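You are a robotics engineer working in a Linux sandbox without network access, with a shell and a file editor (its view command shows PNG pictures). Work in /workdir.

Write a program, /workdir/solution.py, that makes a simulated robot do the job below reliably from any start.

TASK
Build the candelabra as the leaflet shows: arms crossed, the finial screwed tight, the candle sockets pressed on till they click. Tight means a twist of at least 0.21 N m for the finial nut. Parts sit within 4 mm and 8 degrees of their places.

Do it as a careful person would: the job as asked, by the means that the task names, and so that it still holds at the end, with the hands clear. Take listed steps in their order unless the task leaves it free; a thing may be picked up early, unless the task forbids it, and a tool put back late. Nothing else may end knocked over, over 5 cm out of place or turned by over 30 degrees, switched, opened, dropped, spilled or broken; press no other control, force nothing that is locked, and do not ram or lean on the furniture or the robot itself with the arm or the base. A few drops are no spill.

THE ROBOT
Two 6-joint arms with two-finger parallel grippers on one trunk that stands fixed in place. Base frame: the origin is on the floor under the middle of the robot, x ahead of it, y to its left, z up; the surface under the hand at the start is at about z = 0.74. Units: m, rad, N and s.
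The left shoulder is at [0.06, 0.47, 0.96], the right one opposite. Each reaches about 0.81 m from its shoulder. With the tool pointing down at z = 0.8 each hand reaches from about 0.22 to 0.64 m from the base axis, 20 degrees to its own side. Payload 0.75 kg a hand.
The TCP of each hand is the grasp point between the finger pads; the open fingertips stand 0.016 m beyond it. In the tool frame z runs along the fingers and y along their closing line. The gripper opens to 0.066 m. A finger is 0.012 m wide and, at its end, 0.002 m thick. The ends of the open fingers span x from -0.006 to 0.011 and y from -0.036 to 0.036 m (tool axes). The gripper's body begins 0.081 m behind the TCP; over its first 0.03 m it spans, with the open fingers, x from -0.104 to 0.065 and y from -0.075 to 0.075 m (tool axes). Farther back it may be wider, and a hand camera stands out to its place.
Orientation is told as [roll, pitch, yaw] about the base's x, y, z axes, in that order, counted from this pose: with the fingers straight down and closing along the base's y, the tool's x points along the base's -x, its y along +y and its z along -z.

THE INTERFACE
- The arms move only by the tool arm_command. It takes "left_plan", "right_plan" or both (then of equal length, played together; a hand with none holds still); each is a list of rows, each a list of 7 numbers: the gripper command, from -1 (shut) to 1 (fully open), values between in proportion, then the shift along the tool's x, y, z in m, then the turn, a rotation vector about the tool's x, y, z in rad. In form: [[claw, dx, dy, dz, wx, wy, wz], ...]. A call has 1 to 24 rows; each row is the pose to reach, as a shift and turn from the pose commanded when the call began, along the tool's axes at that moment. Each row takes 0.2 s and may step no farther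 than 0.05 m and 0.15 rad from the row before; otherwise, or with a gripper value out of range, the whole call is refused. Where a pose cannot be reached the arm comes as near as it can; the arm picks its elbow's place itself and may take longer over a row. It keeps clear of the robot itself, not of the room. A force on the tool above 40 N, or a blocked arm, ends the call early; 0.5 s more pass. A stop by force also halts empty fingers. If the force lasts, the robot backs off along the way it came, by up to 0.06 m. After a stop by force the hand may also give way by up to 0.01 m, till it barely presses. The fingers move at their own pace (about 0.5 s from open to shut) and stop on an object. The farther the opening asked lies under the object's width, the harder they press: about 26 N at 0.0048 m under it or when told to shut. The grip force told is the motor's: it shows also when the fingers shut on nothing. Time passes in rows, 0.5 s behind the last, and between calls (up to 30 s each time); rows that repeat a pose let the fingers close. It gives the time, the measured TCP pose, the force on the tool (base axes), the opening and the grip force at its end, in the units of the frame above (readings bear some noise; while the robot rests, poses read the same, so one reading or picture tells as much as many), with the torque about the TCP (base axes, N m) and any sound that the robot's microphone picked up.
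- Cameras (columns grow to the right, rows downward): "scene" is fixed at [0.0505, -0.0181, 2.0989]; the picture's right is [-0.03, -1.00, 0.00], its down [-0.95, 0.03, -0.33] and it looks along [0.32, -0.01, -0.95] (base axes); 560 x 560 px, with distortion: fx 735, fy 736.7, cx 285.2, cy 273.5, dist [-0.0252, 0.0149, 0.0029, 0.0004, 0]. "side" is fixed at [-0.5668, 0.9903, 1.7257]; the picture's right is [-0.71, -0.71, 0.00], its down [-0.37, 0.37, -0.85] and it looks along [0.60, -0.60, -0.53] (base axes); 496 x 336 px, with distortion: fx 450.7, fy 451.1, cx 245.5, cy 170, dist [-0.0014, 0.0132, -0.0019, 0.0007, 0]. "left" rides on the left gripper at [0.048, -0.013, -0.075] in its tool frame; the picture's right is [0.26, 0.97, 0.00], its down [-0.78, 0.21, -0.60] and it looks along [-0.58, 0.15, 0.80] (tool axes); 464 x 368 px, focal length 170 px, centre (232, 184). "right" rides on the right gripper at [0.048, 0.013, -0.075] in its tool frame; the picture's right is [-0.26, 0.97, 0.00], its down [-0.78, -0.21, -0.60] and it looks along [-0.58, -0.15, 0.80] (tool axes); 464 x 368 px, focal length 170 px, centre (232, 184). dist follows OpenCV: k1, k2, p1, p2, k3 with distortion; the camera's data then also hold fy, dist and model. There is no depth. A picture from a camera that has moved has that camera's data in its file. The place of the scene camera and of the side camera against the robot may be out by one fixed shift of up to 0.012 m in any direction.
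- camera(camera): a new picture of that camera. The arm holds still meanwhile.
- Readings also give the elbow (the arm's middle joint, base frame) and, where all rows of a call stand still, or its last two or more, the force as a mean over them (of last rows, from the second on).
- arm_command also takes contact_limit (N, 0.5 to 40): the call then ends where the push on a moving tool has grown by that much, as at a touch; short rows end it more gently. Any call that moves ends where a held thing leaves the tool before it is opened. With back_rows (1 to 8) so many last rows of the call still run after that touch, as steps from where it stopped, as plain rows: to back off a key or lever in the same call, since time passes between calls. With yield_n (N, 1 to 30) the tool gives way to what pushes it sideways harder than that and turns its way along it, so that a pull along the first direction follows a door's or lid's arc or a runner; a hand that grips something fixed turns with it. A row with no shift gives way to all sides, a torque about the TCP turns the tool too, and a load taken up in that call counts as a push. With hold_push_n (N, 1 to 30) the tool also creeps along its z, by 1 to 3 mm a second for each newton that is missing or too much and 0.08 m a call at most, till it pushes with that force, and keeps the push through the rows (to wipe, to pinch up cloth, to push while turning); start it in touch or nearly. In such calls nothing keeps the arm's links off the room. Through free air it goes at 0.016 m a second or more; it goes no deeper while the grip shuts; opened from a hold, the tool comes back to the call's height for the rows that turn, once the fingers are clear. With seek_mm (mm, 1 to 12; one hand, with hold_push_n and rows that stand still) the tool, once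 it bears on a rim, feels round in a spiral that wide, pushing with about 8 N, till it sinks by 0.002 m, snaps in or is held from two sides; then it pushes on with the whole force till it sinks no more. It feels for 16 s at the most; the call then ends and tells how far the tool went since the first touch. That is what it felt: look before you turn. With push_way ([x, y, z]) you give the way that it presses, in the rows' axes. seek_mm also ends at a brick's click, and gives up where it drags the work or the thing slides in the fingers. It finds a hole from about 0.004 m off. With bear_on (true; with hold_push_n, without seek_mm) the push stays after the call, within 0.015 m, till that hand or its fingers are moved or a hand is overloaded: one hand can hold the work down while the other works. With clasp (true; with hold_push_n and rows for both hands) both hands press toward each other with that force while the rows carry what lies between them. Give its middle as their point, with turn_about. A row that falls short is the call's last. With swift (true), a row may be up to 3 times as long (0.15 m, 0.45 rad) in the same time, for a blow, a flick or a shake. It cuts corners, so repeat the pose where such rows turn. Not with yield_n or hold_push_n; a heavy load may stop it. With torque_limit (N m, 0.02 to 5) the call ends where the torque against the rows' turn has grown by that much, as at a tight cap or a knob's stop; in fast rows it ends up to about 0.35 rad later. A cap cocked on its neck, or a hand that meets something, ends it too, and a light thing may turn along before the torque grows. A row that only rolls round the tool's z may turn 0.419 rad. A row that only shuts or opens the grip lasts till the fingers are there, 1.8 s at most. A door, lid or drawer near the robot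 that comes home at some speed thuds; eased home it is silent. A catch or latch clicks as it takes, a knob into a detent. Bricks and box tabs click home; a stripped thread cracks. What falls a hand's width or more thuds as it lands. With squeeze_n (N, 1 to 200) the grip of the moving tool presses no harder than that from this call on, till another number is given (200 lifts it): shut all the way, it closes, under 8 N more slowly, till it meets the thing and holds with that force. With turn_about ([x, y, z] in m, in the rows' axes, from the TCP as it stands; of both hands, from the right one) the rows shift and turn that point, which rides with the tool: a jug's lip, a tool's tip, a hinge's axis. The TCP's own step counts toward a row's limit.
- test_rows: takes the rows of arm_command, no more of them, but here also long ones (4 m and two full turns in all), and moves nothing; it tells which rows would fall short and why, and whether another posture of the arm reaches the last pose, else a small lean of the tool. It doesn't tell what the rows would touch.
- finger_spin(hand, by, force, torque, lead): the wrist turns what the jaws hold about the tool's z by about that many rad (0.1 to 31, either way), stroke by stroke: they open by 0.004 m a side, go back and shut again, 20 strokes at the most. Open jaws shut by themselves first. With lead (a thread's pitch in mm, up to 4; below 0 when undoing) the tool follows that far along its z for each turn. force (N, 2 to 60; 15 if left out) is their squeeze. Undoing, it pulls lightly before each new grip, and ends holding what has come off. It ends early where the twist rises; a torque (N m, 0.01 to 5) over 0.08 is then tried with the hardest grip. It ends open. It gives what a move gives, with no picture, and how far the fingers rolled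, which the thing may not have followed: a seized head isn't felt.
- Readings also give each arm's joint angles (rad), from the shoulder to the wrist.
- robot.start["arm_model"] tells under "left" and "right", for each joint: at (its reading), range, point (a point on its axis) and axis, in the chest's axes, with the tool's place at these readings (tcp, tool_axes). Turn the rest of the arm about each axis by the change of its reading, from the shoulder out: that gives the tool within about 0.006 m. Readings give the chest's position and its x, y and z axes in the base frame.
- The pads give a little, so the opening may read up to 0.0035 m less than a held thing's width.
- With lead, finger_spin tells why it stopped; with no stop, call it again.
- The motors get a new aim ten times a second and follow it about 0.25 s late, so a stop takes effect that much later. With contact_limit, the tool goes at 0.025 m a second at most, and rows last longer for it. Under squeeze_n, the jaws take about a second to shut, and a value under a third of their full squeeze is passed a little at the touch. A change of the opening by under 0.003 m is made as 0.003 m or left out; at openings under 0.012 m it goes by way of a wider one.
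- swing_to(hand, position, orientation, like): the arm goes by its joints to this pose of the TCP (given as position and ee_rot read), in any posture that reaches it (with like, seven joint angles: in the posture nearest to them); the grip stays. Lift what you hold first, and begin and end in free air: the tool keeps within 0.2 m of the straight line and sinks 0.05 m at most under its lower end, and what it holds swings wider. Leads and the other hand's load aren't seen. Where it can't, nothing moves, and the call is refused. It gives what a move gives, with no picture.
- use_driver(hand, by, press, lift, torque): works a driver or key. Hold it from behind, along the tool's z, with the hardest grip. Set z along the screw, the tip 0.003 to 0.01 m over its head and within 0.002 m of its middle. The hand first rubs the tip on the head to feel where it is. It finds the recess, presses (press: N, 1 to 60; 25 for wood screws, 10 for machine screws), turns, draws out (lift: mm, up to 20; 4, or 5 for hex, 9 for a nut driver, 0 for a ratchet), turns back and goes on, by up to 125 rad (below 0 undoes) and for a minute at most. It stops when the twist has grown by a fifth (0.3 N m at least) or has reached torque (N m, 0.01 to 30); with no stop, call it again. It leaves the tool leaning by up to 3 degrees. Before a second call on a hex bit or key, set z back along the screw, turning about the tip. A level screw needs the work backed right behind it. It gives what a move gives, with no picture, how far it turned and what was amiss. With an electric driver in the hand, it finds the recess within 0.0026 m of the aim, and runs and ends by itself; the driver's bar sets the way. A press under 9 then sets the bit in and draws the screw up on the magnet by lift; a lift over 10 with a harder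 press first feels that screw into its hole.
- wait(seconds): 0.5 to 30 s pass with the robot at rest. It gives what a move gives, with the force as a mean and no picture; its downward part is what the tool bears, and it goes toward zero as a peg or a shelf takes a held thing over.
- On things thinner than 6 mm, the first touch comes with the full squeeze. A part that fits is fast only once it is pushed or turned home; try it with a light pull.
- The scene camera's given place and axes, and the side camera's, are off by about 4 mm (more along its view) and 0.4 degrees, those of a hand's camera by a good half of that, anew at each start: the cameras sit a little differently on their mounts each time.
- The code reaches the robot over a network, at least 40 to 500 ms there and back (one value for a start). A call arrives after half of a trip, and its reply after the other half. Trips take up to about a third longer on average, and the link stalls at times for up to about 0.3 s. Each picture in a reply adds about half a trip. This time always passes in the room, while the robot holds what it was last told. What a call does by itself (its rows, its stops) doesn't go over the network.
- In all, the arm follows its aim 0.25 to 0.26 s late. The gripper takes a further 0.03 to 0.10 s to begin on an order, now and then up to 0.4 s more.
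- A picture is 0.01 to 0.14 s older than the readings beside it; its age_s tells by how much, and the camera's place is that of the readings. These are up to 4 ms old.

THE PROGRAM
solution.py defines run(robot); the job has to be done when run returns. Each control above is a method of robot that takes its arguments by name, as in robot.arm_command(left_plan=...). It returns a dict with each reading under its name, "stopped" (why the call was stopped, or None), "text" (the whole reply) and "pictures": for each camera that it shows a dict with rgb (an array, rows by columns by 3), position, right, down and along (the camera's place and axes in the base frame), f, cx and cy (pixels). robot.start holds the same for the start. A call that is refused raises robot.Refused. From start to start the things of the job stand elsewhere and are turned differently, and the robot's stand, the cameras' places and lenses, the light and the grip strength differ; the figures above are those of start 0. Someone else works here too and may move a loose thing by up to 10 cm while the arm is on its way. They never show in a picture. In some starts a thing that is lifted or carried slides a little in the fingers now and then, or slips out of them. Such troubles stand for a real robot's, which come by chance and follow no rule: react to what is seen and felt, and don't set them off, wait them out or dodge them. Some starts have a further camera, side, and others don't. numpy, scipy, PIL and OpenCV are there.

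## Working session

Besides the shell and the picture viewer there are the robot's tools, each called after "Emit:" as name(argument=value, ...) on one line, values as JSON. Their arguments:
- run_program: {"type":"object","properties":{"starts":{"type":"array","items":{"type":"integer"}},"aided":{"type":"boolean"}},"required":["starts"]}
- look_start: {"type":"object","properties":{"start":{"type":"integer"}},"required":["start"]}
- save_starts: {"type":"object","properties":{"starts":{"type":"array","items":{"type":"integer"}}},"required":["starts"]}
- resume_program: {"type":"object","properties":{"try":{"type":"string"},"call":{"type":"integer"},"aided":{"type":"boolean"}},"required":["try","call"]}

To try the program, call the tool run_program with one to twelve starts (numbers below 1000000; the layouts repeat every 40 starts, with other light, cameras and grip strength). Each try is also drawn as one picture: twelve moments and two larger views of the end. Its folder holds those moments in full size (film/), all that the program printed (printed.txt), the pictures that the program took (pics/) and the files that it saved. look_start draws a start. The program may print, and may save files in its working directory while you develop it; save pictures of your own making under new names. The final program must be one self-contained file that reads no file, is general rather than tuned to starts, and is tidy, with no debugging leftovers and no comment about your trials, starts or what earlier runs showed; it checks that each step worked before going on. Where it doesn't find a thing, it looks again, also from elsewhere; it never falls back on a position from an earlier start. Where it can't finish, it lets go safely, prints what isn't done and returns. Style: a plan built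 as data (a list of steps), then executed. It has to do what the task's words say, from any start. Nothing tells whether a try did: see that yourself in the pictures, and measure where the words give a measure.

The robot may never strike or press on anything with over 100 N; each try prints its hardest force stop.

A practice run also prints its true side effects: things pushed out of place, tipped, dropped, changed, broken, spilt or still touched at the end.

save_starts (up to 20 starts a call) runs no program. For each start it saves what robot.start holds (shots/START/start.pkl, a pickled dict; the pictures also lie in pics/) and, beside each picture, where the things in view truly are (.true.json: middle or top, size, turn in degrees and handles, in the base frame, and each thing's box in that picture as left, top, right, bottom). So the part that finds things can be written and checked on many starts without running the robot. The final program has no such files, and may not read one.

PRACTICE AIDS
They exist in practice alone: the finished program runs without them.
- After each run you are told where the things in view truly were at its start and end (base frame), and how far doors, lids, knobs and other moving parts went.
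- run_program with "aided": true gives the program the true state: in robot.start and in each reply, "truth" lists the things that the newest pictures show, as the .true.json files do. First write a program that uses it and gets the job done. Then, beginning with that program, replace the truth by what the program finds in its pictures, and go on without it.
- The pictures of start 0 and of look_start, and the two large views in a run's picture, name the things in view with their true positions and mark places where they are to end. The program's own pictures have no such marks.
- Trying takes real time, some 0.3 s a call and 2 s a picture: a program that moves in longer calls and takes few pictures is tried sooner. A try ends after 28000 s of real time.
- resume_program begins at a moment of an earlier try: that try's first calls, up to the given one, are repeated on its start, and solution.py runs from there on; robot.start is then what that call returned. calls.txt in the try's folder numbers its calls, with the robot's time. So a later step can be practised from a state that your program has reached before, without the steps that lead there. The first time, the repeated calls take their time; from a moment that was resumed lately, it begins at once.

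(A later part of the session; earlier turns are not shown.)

View /workdir/v/m.png

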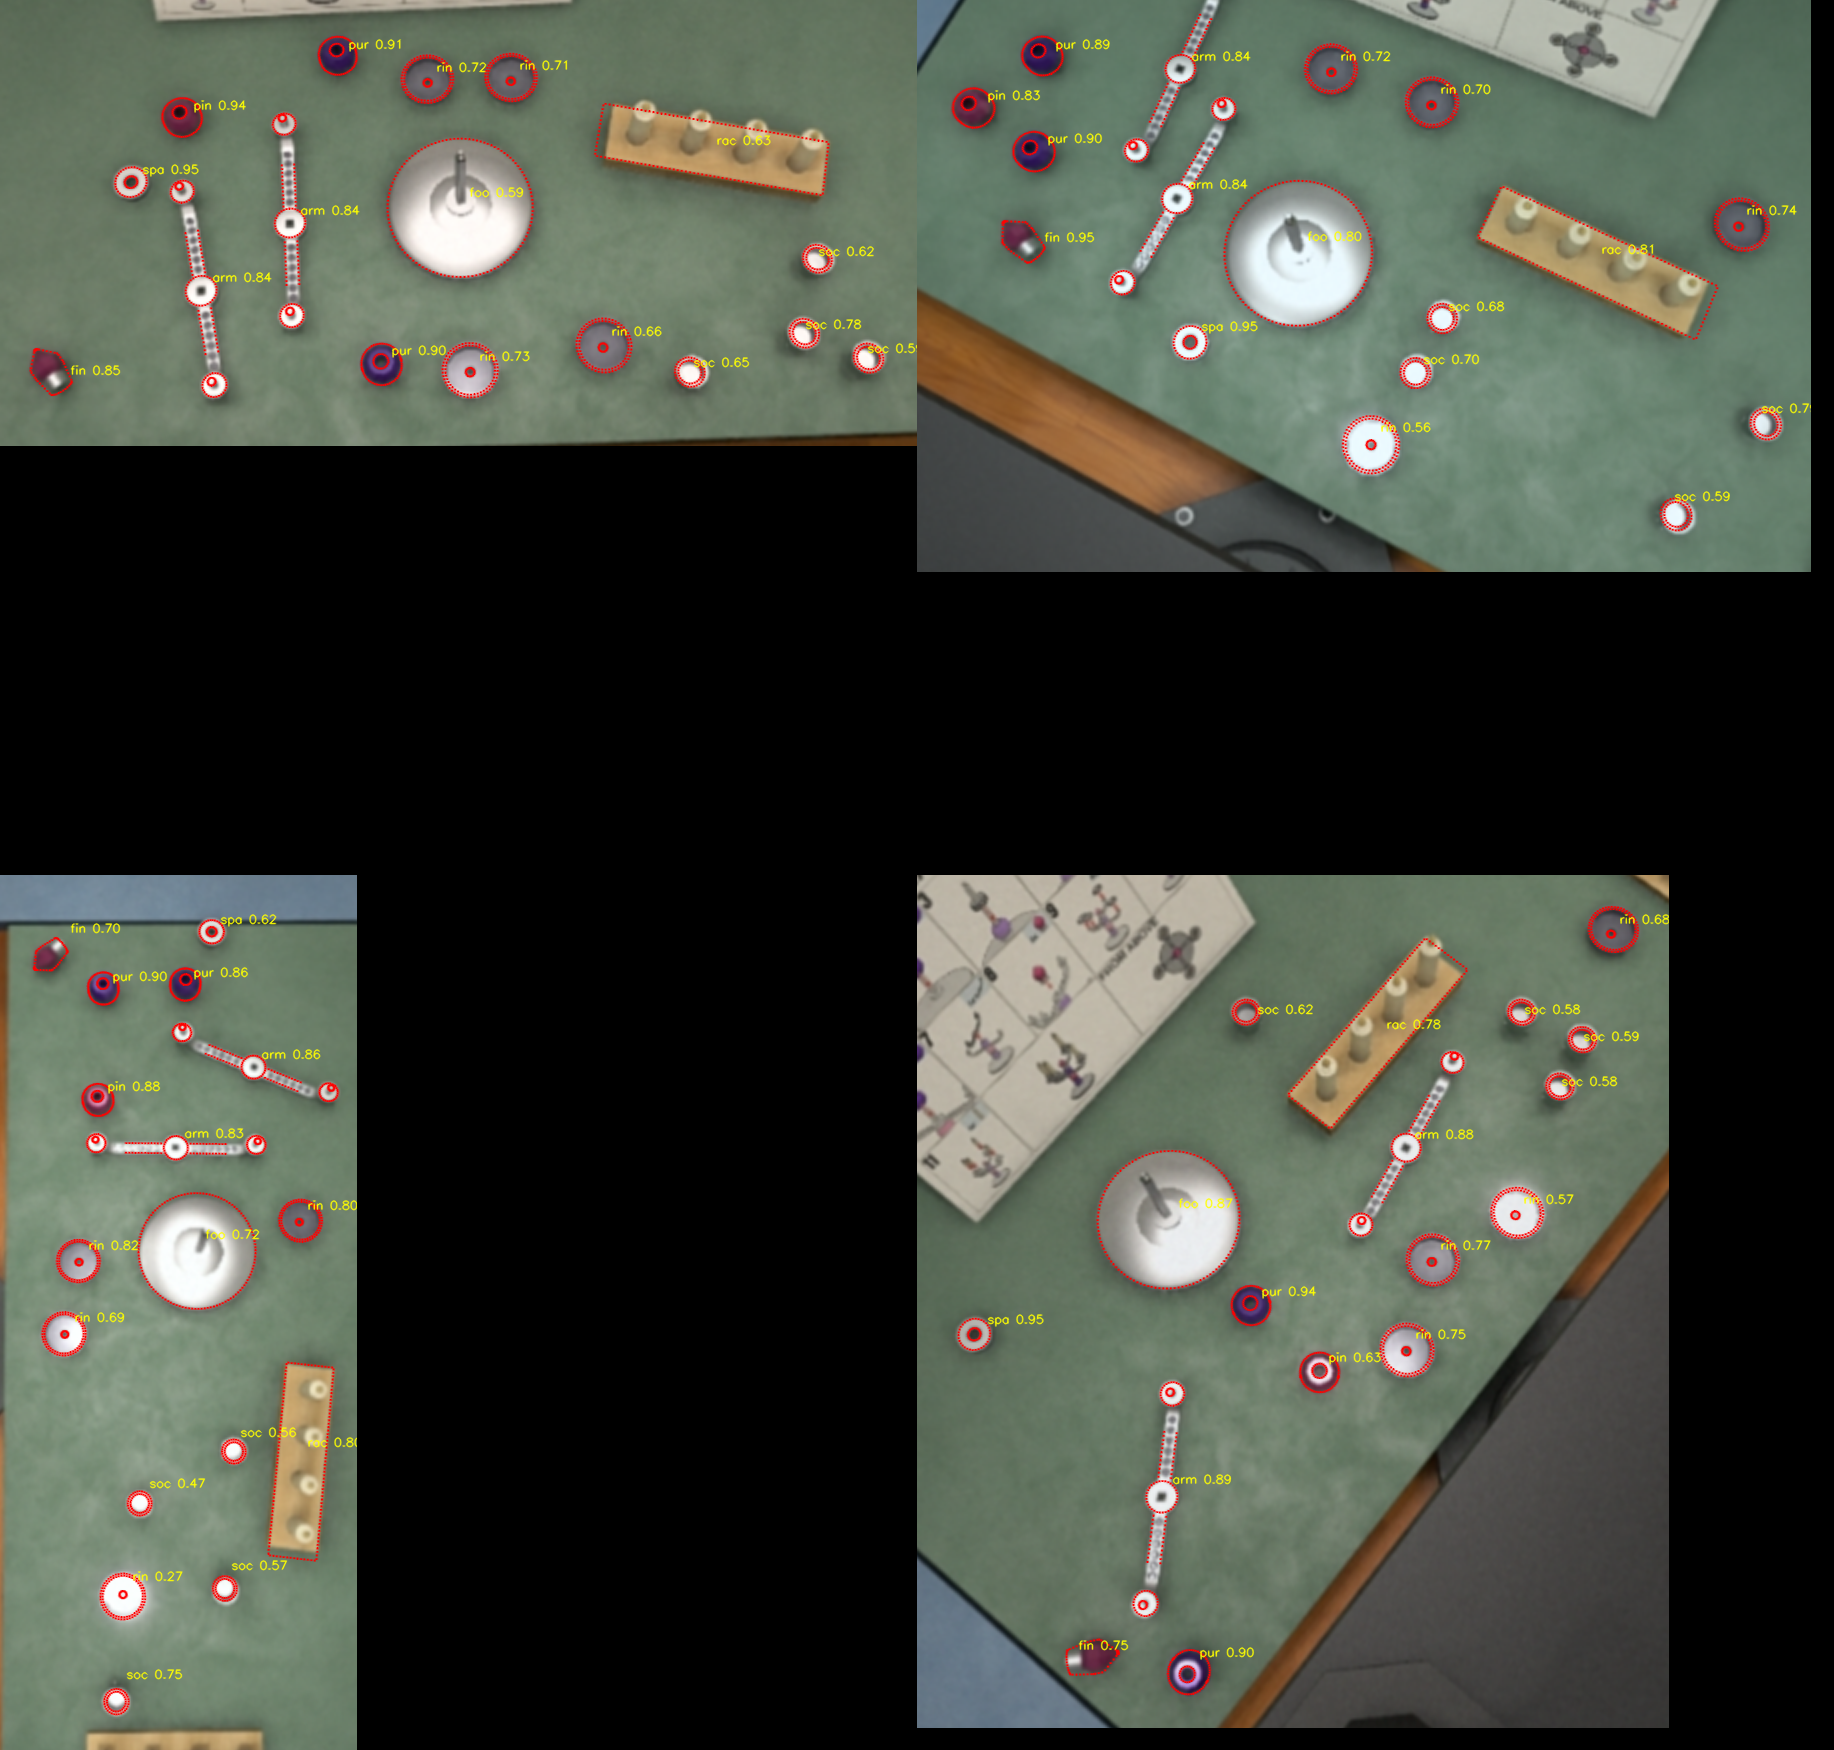

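```bash
cd /workdir; ls; ls src dev runs
```

```text
an1.py
an2.py
dev
exp1.py
fitk.py
kin.py
lay.py
mos.py
pics
rect.py
runs
sfm.py
shots
solution.py
src
start0
stats.py
t.py
t_det.py
truecam.py
v
dev:
aid.py
core0.py
e10.py
e11.py
e12.py
e13.py
e14.py
e15.py
e16.py
e17.py
e18.py
e19.py
e2.py
e20.py
e3.py
e4.py
e5.py
e6.py
e7.py
e8.py
e9.py
park.py

runs:
003_start7
004_start0
005_start0
006_start0
007_start0
008_start0
009_start0
009_start11
009_start39
009_start5
010_start0
011_start0
012_start0
013_start0
014_start0
015_start0
016_start0
017_start0
018_start0
019_start0
020_start0
021_start0
022_start0
023_start0
024_start0
025_start0
026_start0
027_start0

src:
a_base.py
b_vision.py
```

```bash
cd /workdir; cat src/a_base.py src/b_vision.py
```

```text
"""Build the candelabra of the leaflet with two arms.

The parts are found in the scene camera's picture and then serve as landmarks to calibrate both arms and
their cameras. The job itself is the list PLAN, which is worked off step by step; every step is checked.
"""
import itertools

import cv2
import numpy as np
from scipy.optimize import least_squares, linear_sum_assignment
from scipy.spatial.transform import Rotation

TABLE = 0.74
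UP = np.array([0.0, 0.0, 1.0])
DOWNWARD = np.diag([-1.0, 1.0, -1.0])


class Failed(Exception):
    """A step did not work; it may be tried again."""


# ---------------------------------------------------------------- geometry

def turn(vector):
    return cv2.Rodrigues(np.asarray(vector, float))[0]


def turn_of(matrix):
    return Rotation.from_matrix(matrix).as_rotvec()


def rz(angle):
    c, s = np.cos(angle), np.sin(angle)
    return np.array([[c, -s, 0], [s, c, 0], [0, 0, 1]])


def ry(angle):
    c, s = np.cos(angle), np.sin(angle)
    return np.array([[c, 0, s], [0, 1, 0], [-s, 0, c]])


def wrap(angle, period=2 * np.pi):
    return (angle + period / 2) % period - period / 2


def level(angle):
    """The horizontal unit vector at this angle."""
    return np.array([np.cos(angle), np.sin(angle), 0.0])


def bearing(vector):
    return np.arctan2(vector[1], vector[0])


def apart(a, b):
    """The horizontal distance between two points."""
    return np.hypot(a[0] - b[0], a[1] - b[1])


def attitude(heading, lean=0.0):
    """Tool axes: fingers down, then leaned forward along the heading; they close across it."""
    return rz(heading) @ ry(-lean) @ DOWNWARD


def ramp(value, low, high):
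    return np.clip((value - low) / (high - low), 0, 1)


# ---------------------------------------------------------------- the parts

def annulus(inner, outer, *centres):
    return lambda u, v: np.any([abs(np.hypot(u - c, v) - (inner + outer) / 2) <= (outer - inner) / 2
                                for c in centres or (0,)], axis=0)


def strips(u0, u1, v0, v1):
    return lambda u, v: (abs(u) >= u0) & (abs(u) <= u1) & (abs(v) >= v0) & (abs(v) <= v1)


def rectangle(u, v, z):
    corners = [(u, v, z), (-u, v, z), (-u, -v, z), (u, -v, z)]
    return list(zip(corners, corners[1:] + corners[:1]))


PIN = 0.095
CANDLE_HOLES = (-0.078, -0.026, 0.026, 0.078)
MAT, GREY, PURPLE, PINK, WARM, BRIGHT, DIM = range(7)

# Each kind of part, upright with its origin under its middle:
#   rims   circles (radius, height, offset along x) and
#   lines  straight edges that show from above,
#   hull   circles (radius, height) that span its outline,
#   zones  what a map from above shows at a height round it (tone, height, region),
#   body   upright cylinders (offset along x, radius, height) that enclose it,
#   period the turn after which it looks the same, if it is not round.
BEAD = dict(hull=[(0.0117, 0.028), (0.0185, 0.019), (0.0185, 0.009)], rims=[(0.0068, 0.028, 0)],
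            body=[(0, 0.019, 0.028)])
KINDS = {
    'foot': dict(rims=[(0.07, 0.008, 0)], body=[(0, 0.07, 0.014), (0, 0.045, 0.024), (0, 0.014, 0.034), (0, 0.006, 0.169)],
                 zones=[(GREY, 0.012, annulus(0, 0.064)), (BRIGHT, 0.012, annulus(0.02, 0.06)),
                        (MAT, 0.008, annulus(0.076, 0.083))]),
    'rack': dict(lines=rectangle(0.11, 0.0275, 0.025), period=np.pi,
                 body=[(x, 0.034, 0.027) for x in np.linspace(-0.09, 0.09, 7)],
                 zones=[(WARM, 0.025, strips(0, 0.104, 0, 0.022)), (MAT, 0.02, strips(0, 0.1, 0.035, 0.042)),
                        (MAT, 0.02, strips(0.117, 0.124, 0, 0.025))]),
    'arm': dict(rims=[(0.0145, 0.014, 0)] + [(r, z, x) for r, z in ((0.011, 0.031), (0.0035, 0.047)) for x in (-PIN, PIN)],
                lines=[((0.016 * s, y, 0.011), (0.062 * s, y, 0.011)) for s in (-1, 1) for y in (-0.006, 0.006)],
                period=np.pi,
                body=[(0, 0.0145, 0.014)] + [(x * s, r, h) for s in (-1, 1) for x, r, h in (
                    (0.022, 0.008, 0.013), (0.036, 0.008, 0.013), (0.05, 0.008, 0.013), (0.064, 0.008, 0.016),
                    (0.078, 0.008, 0.026), (PIN, 0.011, 0.031), (PIN, 0.004, 0.047))],
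                zones=[(GREY, 0.011, strips(0, 0.066, 0, 0.004)), (MAT, 0.011, strips(0.022, 0.07, 0.011, 0.016)),
                       (GREY, 0.014, annulus(0.007, 0.012)), (GREY, 0.031, annulus(0, 0.009, -PIN, PIN))]),
    'purple bead': dict(BEAD, zones=[(PURPLE, 0.018, annulus(0.011, 0.016)), (MAT, 0.016, annulus(0.024, 0.028))]),
    'pink bead': dict(BEAD, zones=[(PINK, 0.018, annulus(0.011, 0.016)), (MAT, 0.016, annulus(0.024, 0.028))]),
    'finial': dict(hull=[(0.011, 0), (0.011, 0.0135), (0.0144, 0.02), (0.0144, 0.029), (0.0015, 0.044)],
                   body=[(0, 0.015, 0.044)],
                   zones=[(PINK, 0.026, annulus(0, 0.011)), (MAT, 0.024, annulus(0.02, 0.024))]),
    'spacer': dict(rims=[(0.0152, 0.013, 0), (0.006, 0.013, 0)], body=[(0, 0.016, 0.013)],
                   zones=[(GREY, 0.013, annulus(0.008, 0.013)), (BRIGHT, 0.013, annulus(0.008, 0.012)),
                          (DIM, 0.013, annulus(0, 0.003)), (MAT, 0.012, annulus(0.021, 0.025))]),
    'ring': dict(rims=[(0.0255, 0.014, 0), (0.023, 0.014, 0), (0.004, 0.004, 0)], body=[(0, 0.026, 0.014)],
                 zones=[(GREY, 0.008, annulus(0.008, 0.017)), (GREY, 0.012, annulus(0.018, 0.023)),
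                        (MAT, 0.012, annulus(0.032, 0.037))]),
    'socket': dict(rims=[(0.0135, 0.035, 0), (0.0105, 0.035, 0)], body=[(0, 0.0135, 0.035)],
                   zones=[(GREY, 0.035, annulus(0.009, 0.012)), (GREY, 0.03, annulus(0, 0.006)),
                          (MAT, 0.035, annulus(0.018, 0.022))]),
    'candle': dict(hull=[(0.01, 0), (0.01, 0.089)], rims=[(0.01, 0.089, 0)], body=[(0, 0.01, 0.109)]),
}
LYING_FINIAL = [(PINK, 0.018, annulus(0, 0.01, -0.004)), (GREY, 0.02, annulus(0, 0.006, 0.015)),
                (MAT, 0.015, strips(0, 0.02, 0.02, 0.024))]


class Part:
    def __init__(self, kind, position, axes=None):
        self.kind, self.shape = kind, KINDS[kind]
        self.p = np.array(position, float)
        self.R = np.eye(3) if axes is None else axes

    @property
    def yaw(self):
        return bearing(self.R[:, 0])

    @property
    def upright(self):
        return self.R[2, 2] > 0.9

    def at(self, x=0.0, z=0.0):
        return self.p + self.R @ [x, 0, z]

    def outline(self, view):
        """Points on the edges that the part shows in this view, and the edges' directions there."""
        points, along = [], []
        for radius, z, x in self.shape.get('rims', ()):
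            angles = np.linspace(0, 2 * np.pi, int(12 + 1500 * radius), endpoint=False)
            c, s = np.cos(angles), np.sin(angles)
            points.append(np.c_[x + radius * c, radius * s, z + 0 * c])
            along.append(np.c_[-s, c, 0 * c])
        lines = list(self.shape.get('lines', ()))
        if 'hull' in self.shape:
            angles = np.linspace(0, 2 * np.pi, 28, endpoint=False)
            cloud = np.vstack([np.c_[r * np.cos(angles), r * np.sin(angles), z + 0 * angles]
                               for r, z in self.shape['hull']])
            corners = cloud[cv2.convexHull(np.float32(view.project(self.p + cloud @ self.R.T)), returnPoints=False)[:, 0]]
            lines += zip(corners, np.roll(corners, 1, axis=0))
        for a, b in lines:
            step = np.subtract(b, a)
            count = int(np.linalg.norm(step) / 0.004) + 1
            points.append(a + np.outer((np.arange(count) + 0.5) / count, step))
            along.append(np.tile(step / np.linalg.norm(step), (count, 1)))
        return self.p + np.vstack(points) @ self.R.T, np.vstack(along) @ self.R.T


# ---------------------------------------------------------------- pictures

class View:
    """A picture from a pinhole camera at c with the axes R; `free` marks where nothing of the robot is."""

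    def __init__(self, picture):
        self.f, self.middle = picture['f'], np.array([picture['cx'], picture['cy']]) - 0.5
        self.c = np.array(picture['position'], float)
        self.R = Rotation.from_matrix(np.array([picture[k] for k in ('right', 'down', 'along')]).T).as_matrix()
        rgb = np.float32(picture['rgb'])
        self.free = np.ones(rgb.shape[:2], np.float32)
        if 'dist' in picture:
            def lens(fy):
                return np.array([[self.f, 0, self.middle[0]], [0, fy, self.middle[1]], [0, 0, 1]])
            rgb, self.free = (cv2.undistort(image, lens(picture['fy']), np.array(picture['dist'], float), None, lens(self.f))
                              for image in (rgb, self.free))
        self.rgb = cv2.GaussianBlur(rgb, (0, 0), 0.6)

    def project(self, points):
        local = (np.asarray(points) - self.c) @ self.R
        return local[..., :2] / np.maximum(local[..., 2:], 0.01) * self.f + self.middle

    def on_plane(self, pixel, z):
        ray = self.R @ np.r_[(np.asarray(pixel) - self.middle) / self.f, 1]
        return self.c + ray * (z - self.c[2]) / ray[2]

    @staticmethod
    def sample(image, pixels):
        return cv2.remap(image, np.float32(pixels[..., 0]), np.float32(pixels[..., 1]), cv2.INTER_LINEAR)

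    def hide(self, points, margin):
        outline = cv2.convexHull(np.int32(np.clip(self.project(points), -4000, 4000)))
        cv2.fillConvexPoly(self.free, outline, 0)
        cv2.polylines(self.free, [outline], True, 0, 2 * margin + 1)

    def tones(self):
        """Green, blue and brightness of each pixel, as logarithms against those of the mat."""
        red, green, blue = np.moveaxis(np.log(self.rgb + 10), 2, 0)
        tones = np.dstack([green - (red + blue) / 2, blue - red, (red + green + blue) / 3])
        mat = tones[(tones[..., 0] > 0.1) & (abs(tones[..., 1]) < 0.25)]
        return tones - np.float32(np.median(mat, axis=0) if len(mat) else (0.16, 0, 4.8))

    def colours(self):
        """How much each pixel looks like MAT, GREY, PURPLE, PINK, WARM, BRIGHT and DIM."""
        green, blue, light = np.moveaxis(self.tones(), 2, 0)
        solid = ramp(np.hypot(green, blue / 2), 0.055, 0.115)
        gem = ramp(-green, 0.26, 0.36)
        warm = ramp(-blue, 0.18, 0.3) * (1 - gem)
        pink = gem * ramp(-blue, -0.1, 0.1)
        return np.float32(np.dstack([1 - solid, solid * (1 - gem) * (1 - warm), gem - pink, pink, warm,
                                     ramp(light, -0.3, 0.2), ramp(-light, -0.55, -0.1)]))


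class Map:
    """What several views show on level planes over a rectangle of the table."""
    CELL = 0.002

    def __init__(self, views, low, high):
        self.x, self.y = (np.arange(low[k], high[k], self.CELL) for k in (0, 1))
        self.views = [(view, view.colours()) for view in views]
        self.layers = {}

    def layer(self, height):
        if height not in self.layers:
            points = np.stack(np.broadcast_arrays(self.x[:, None], self.y[None, :], TABLE + height), axis=-1)
            total, weights = 0, 1e-6
            for view, colours in self.views:
                pixels, distance = view.project(points), np.linalg.norm(points - view.c, axis=-1)
                steep = ramp((view.c[2] - TABLE - height) / distance, 0.5, 0.9)
                weight = np.float32(view.sample(view.free, pixels) * steep ** 2 * (view.f / distance / 500) ** 2)[..., None]
                total = total + weight * np.dstack([view.sample(colours[..., k:k + 4], pixels) for k in (0, 4)])
                weights = weights + weight
            self.layers[height] = total / np.maximum(weights, 0.02)
        return self.layers[height]

    def score(self, zones, period=None):
        """For each cell: how well a part with these zones fits there (0 to 1), and its best yaw."""
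        grid = np.arange(-64, 65) * self.CELL
        best, yaws = np.zeros((2, len(self.x), len(self.y)), np.float32)
        for yaw in np.arange(0, period, 0.07) if period else [0.0]:
            u, v, _ = np.moveaxis(np.stack(np.broadcast_arrays(grid[:, None], grid[None, :], 0), axis=-1) @ rz(yaw), 2, 0)
            score = 1
            for tone, height, region in zones:
                kernel = np.float32(region(u, v))
                trim = 64 - np.abs(np.argwhere(kernel) - 64).max()
                kernel = kernel[trim:129 - trim, trim:129 - trim]
                score = score * cv2.filter2D(np.ascontiguousarray(self.layer(height)[..., tone]), -1,
                                             kernel / kernel.sum(), borderType=cv2.BORDER_CONSTANT)
            yaws[score > best] = yaw
            best = np.maximum(best, score)
        return cv2.GaussianBlur(best, (0, 0), 0.8), yaws

    def point(self, cell):
        return np.array([self.x[cell[0]], self.y[cell[1]], TABLE])

    def covered(self, part, margin):
        return np.any([np.hypot(self.x[:, None] - x, self.y[None, :] - y) < radius + margin
                       for x, y, radius, _, _ in cylinders(part)], axis=0)


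def cylinders(part):
    """Upright cylinders (x, y, radius, bottom, top) that enclose a part."""
    if part.upright:
        return [(*part.at(x)[:2], radius, part.p[2], part.p[2] + height) for x, radius, height in part.shape['body']]
    _, radius, height = part.shape['body'][0]
    return [(*part.at(0, z)[:2], radius, TABLE, TABLE + 2 * radius) for z in np.linspace(0.008, height - 0.008, 5)]


def fit(part, views, freedom, reach=4.0):
    """Move the part along `freedom` (rows of a shift and a turn, each as large as it may be off) until its edges
    lie on those of the pictures. Gives the share of its edges that the pictures confirm."""
    freedom, moved, support = np.array(freedom, float), 0, 0.0
    for span in (reach, 2.0, 1.5, 1.5):
        offsets = np.arange(-span - 1, span + 1.01, 0.5)
        slopes, strengths = [], []
        for view in views:
            points, along = part.outline(view)
            pixels = view.project(points)
            tangent = view.project(points + 1e-4 * along) - pixels
            tangent /= np.linalg.norm(tangent, axis=1, keepdims=True) + 1e-12
            normal = tangent[:, ::-1] * [1, -1]
            seen = view.sample(view.free, pixels[None])[0] > 0.99
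            if seen.sum() < 8:
                continue
            points, pixels, tangent, normal = (a[seen] for a in (points, pixels, tangent, normal))
            across = pixels[:, None] + offsets[None, :, None] * normal[:, None]
            profile = sum(view.sample(view.rgb, across + k * tangent[:, None]) for k in (-1, 0, 1)) / 3
            strengths.append(np.linalg.norm(profile[:, 2:] - profile[:, :-2], axis=2) / (profile.mean(axis=(1, 2))[:, None] + 25))
            slopes.append(np.array([((view.project(points + 0.01 * (f[:3] + np.cross(f[3:], points - part.p))) - pixels)
                                     * normal).sum(1) / 0.01 for f in freedom]).T)
        if not slopes:
            return 0.0
        slope, strength, offsets = np.vstack(slopes), np.vstack(strengths), offsets[1:-1]
        rows = np.arange(len(slope))
        if span > 2:
            levels = np.linspace(-1.5, 1.5, (41, 41, 15, 7, 5, 5)[len(freedom) - 1])
            guesses = np.array(list(itertools.product(levels, repeat=len(freedom))))
            cells = np.clip(np.rint((guesses @ slope.T - offsets[0]) / 0.5).astype(int), 0, len(offsets) - 1)
            merit = np.where(abs(guesses @ slope.T) <= span, (strength / (strength + 0.15))[rows, cells], 0).mean(1)
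            step = guesses[np.argmax(merit - 0.004 * (guesses ** 2).sum(1))]
        else:
            inner = strength[:, 1:-1]
            peaks = inner * ((inner >= strength[:, :-2]) & (inner > strength[:, 2:]))
            k = np.argmax(peaks * np.exp(-(offsets[1:-1] / span) ** 2), axis=1) + 1
            before, peak, after = strength[rows, k - 1], peaks[rows, k - 1], strength[rows, k + 1]
            error = offsets[k] + 0.25 * (after - before) / np.maximum(2 * peak - before - after, 1e-6) * (peak > 0)
            trust, step = ramp(peak, 0.02, 0.12), np.zeros(len(freedom))
            for _ in range(4):
                weight = trust / (1 + ((error - slope @ step) / 0.6) ** 2) / 2
                step = np.linalg.solve(slope.T * weight @ slope + np.eye(len(freedom)), slope.T * weight @ error - moved)
            support = np.mean(ramp(peak, 0.02, 0.06) * (abs(error - slope @ step) < 0.9))
        moved = moved + step
        change = step @ freedom
        part.p, part.R = part.p + change[:3], turn(change[3:]) @ part.R
    return support


def sliding(part, shift):
    """The freedom of a part that rests on the table."""
    freedom = [(shift, 0, 0, 0, 0, 0), (0, shift, 0, 0, 0, 0)]
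    if 'period' in part.shape or not part.upright:
        freedom.append((0, 0, 0, 0, 0, shift * (12 if part.upright else 60)))
    return freedom


def candidates(chart, kind, taken, count):
    """The best places for a part of this kind, as (score, part), away from the parts `taken`."""
    shape, found = KINDS[kind], []
    poses = [(shape['zones'], shape.get('period'), False)] + [(LYING_FINIAL, 2 * np.pi, True)] * (kind == 'finial')
    for zones, period, lying in poses:
        score, yaws = chart.score(zones, period)
        for part in taken:
            score[chart.covered(part, 0.008)] = 0
        for _ in range(count):
            cell = np.unravel_index(np.argmax(score), score.shape)
            part = Part(kind, chart.point(cell), rz(yaws[cell]))
            if lying:
                part.p, part.R = part.at(0.022, 0.0145), part.R @ ry(-np.pi / 2)
            found.append((float(score[cell]), part))
            score[chart.covered(part, 0.008)] = 0
    return sorted(found, key=lambda entry: -entry[0])


def detect(views, kinds, taken=(), low=(0.14, -0.66), high=(0.8, 0.62)):
    """Find one part for each entry of `kinds`, as far as the views show them."""
    chart, found, small = Map(views, low, high), [], []
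    for kind in KINDS:
        count = kinds.count(kind)
        for score, part in candidates(chart, kind, [*taken, *found], count + 2) if count else ():
            if score > 0.2:
                part.score = score * fit(part, views, sliding(part, 0.002), 3.0)
                small.append(part)
        if kind in ('foot', 'rack', 'arm'):
            found += sorted(small, key=lambda part: -part.score)[:count]
            small = []
    spots = []
    for part in small:
        spot = next((s for s in spots if apart(s[0].at(0, 0.02), part.at(0, 0.02)) < 0.02), None)
        spots.append([part]) if spot is None else spot.append(part)
    wanted = [kind for kind in kinds if kind not in ('foot', 'rack', 'arm')]
    choice = [[max((p for p in spot if p.kind == kind), key=lambda p: p.score, default=None) for spot in spots]
              for kind in wanted]
    if spots and wanted:
        merit = [[part.score if part else 0 for part in row] for row in choice]
        found += [choice[i][j] for i, j in zip(*linear_sum_assignment(merit, maximize=True)) if choice[i][j]]
    return [part for part in found if part.score > 0.1]
```

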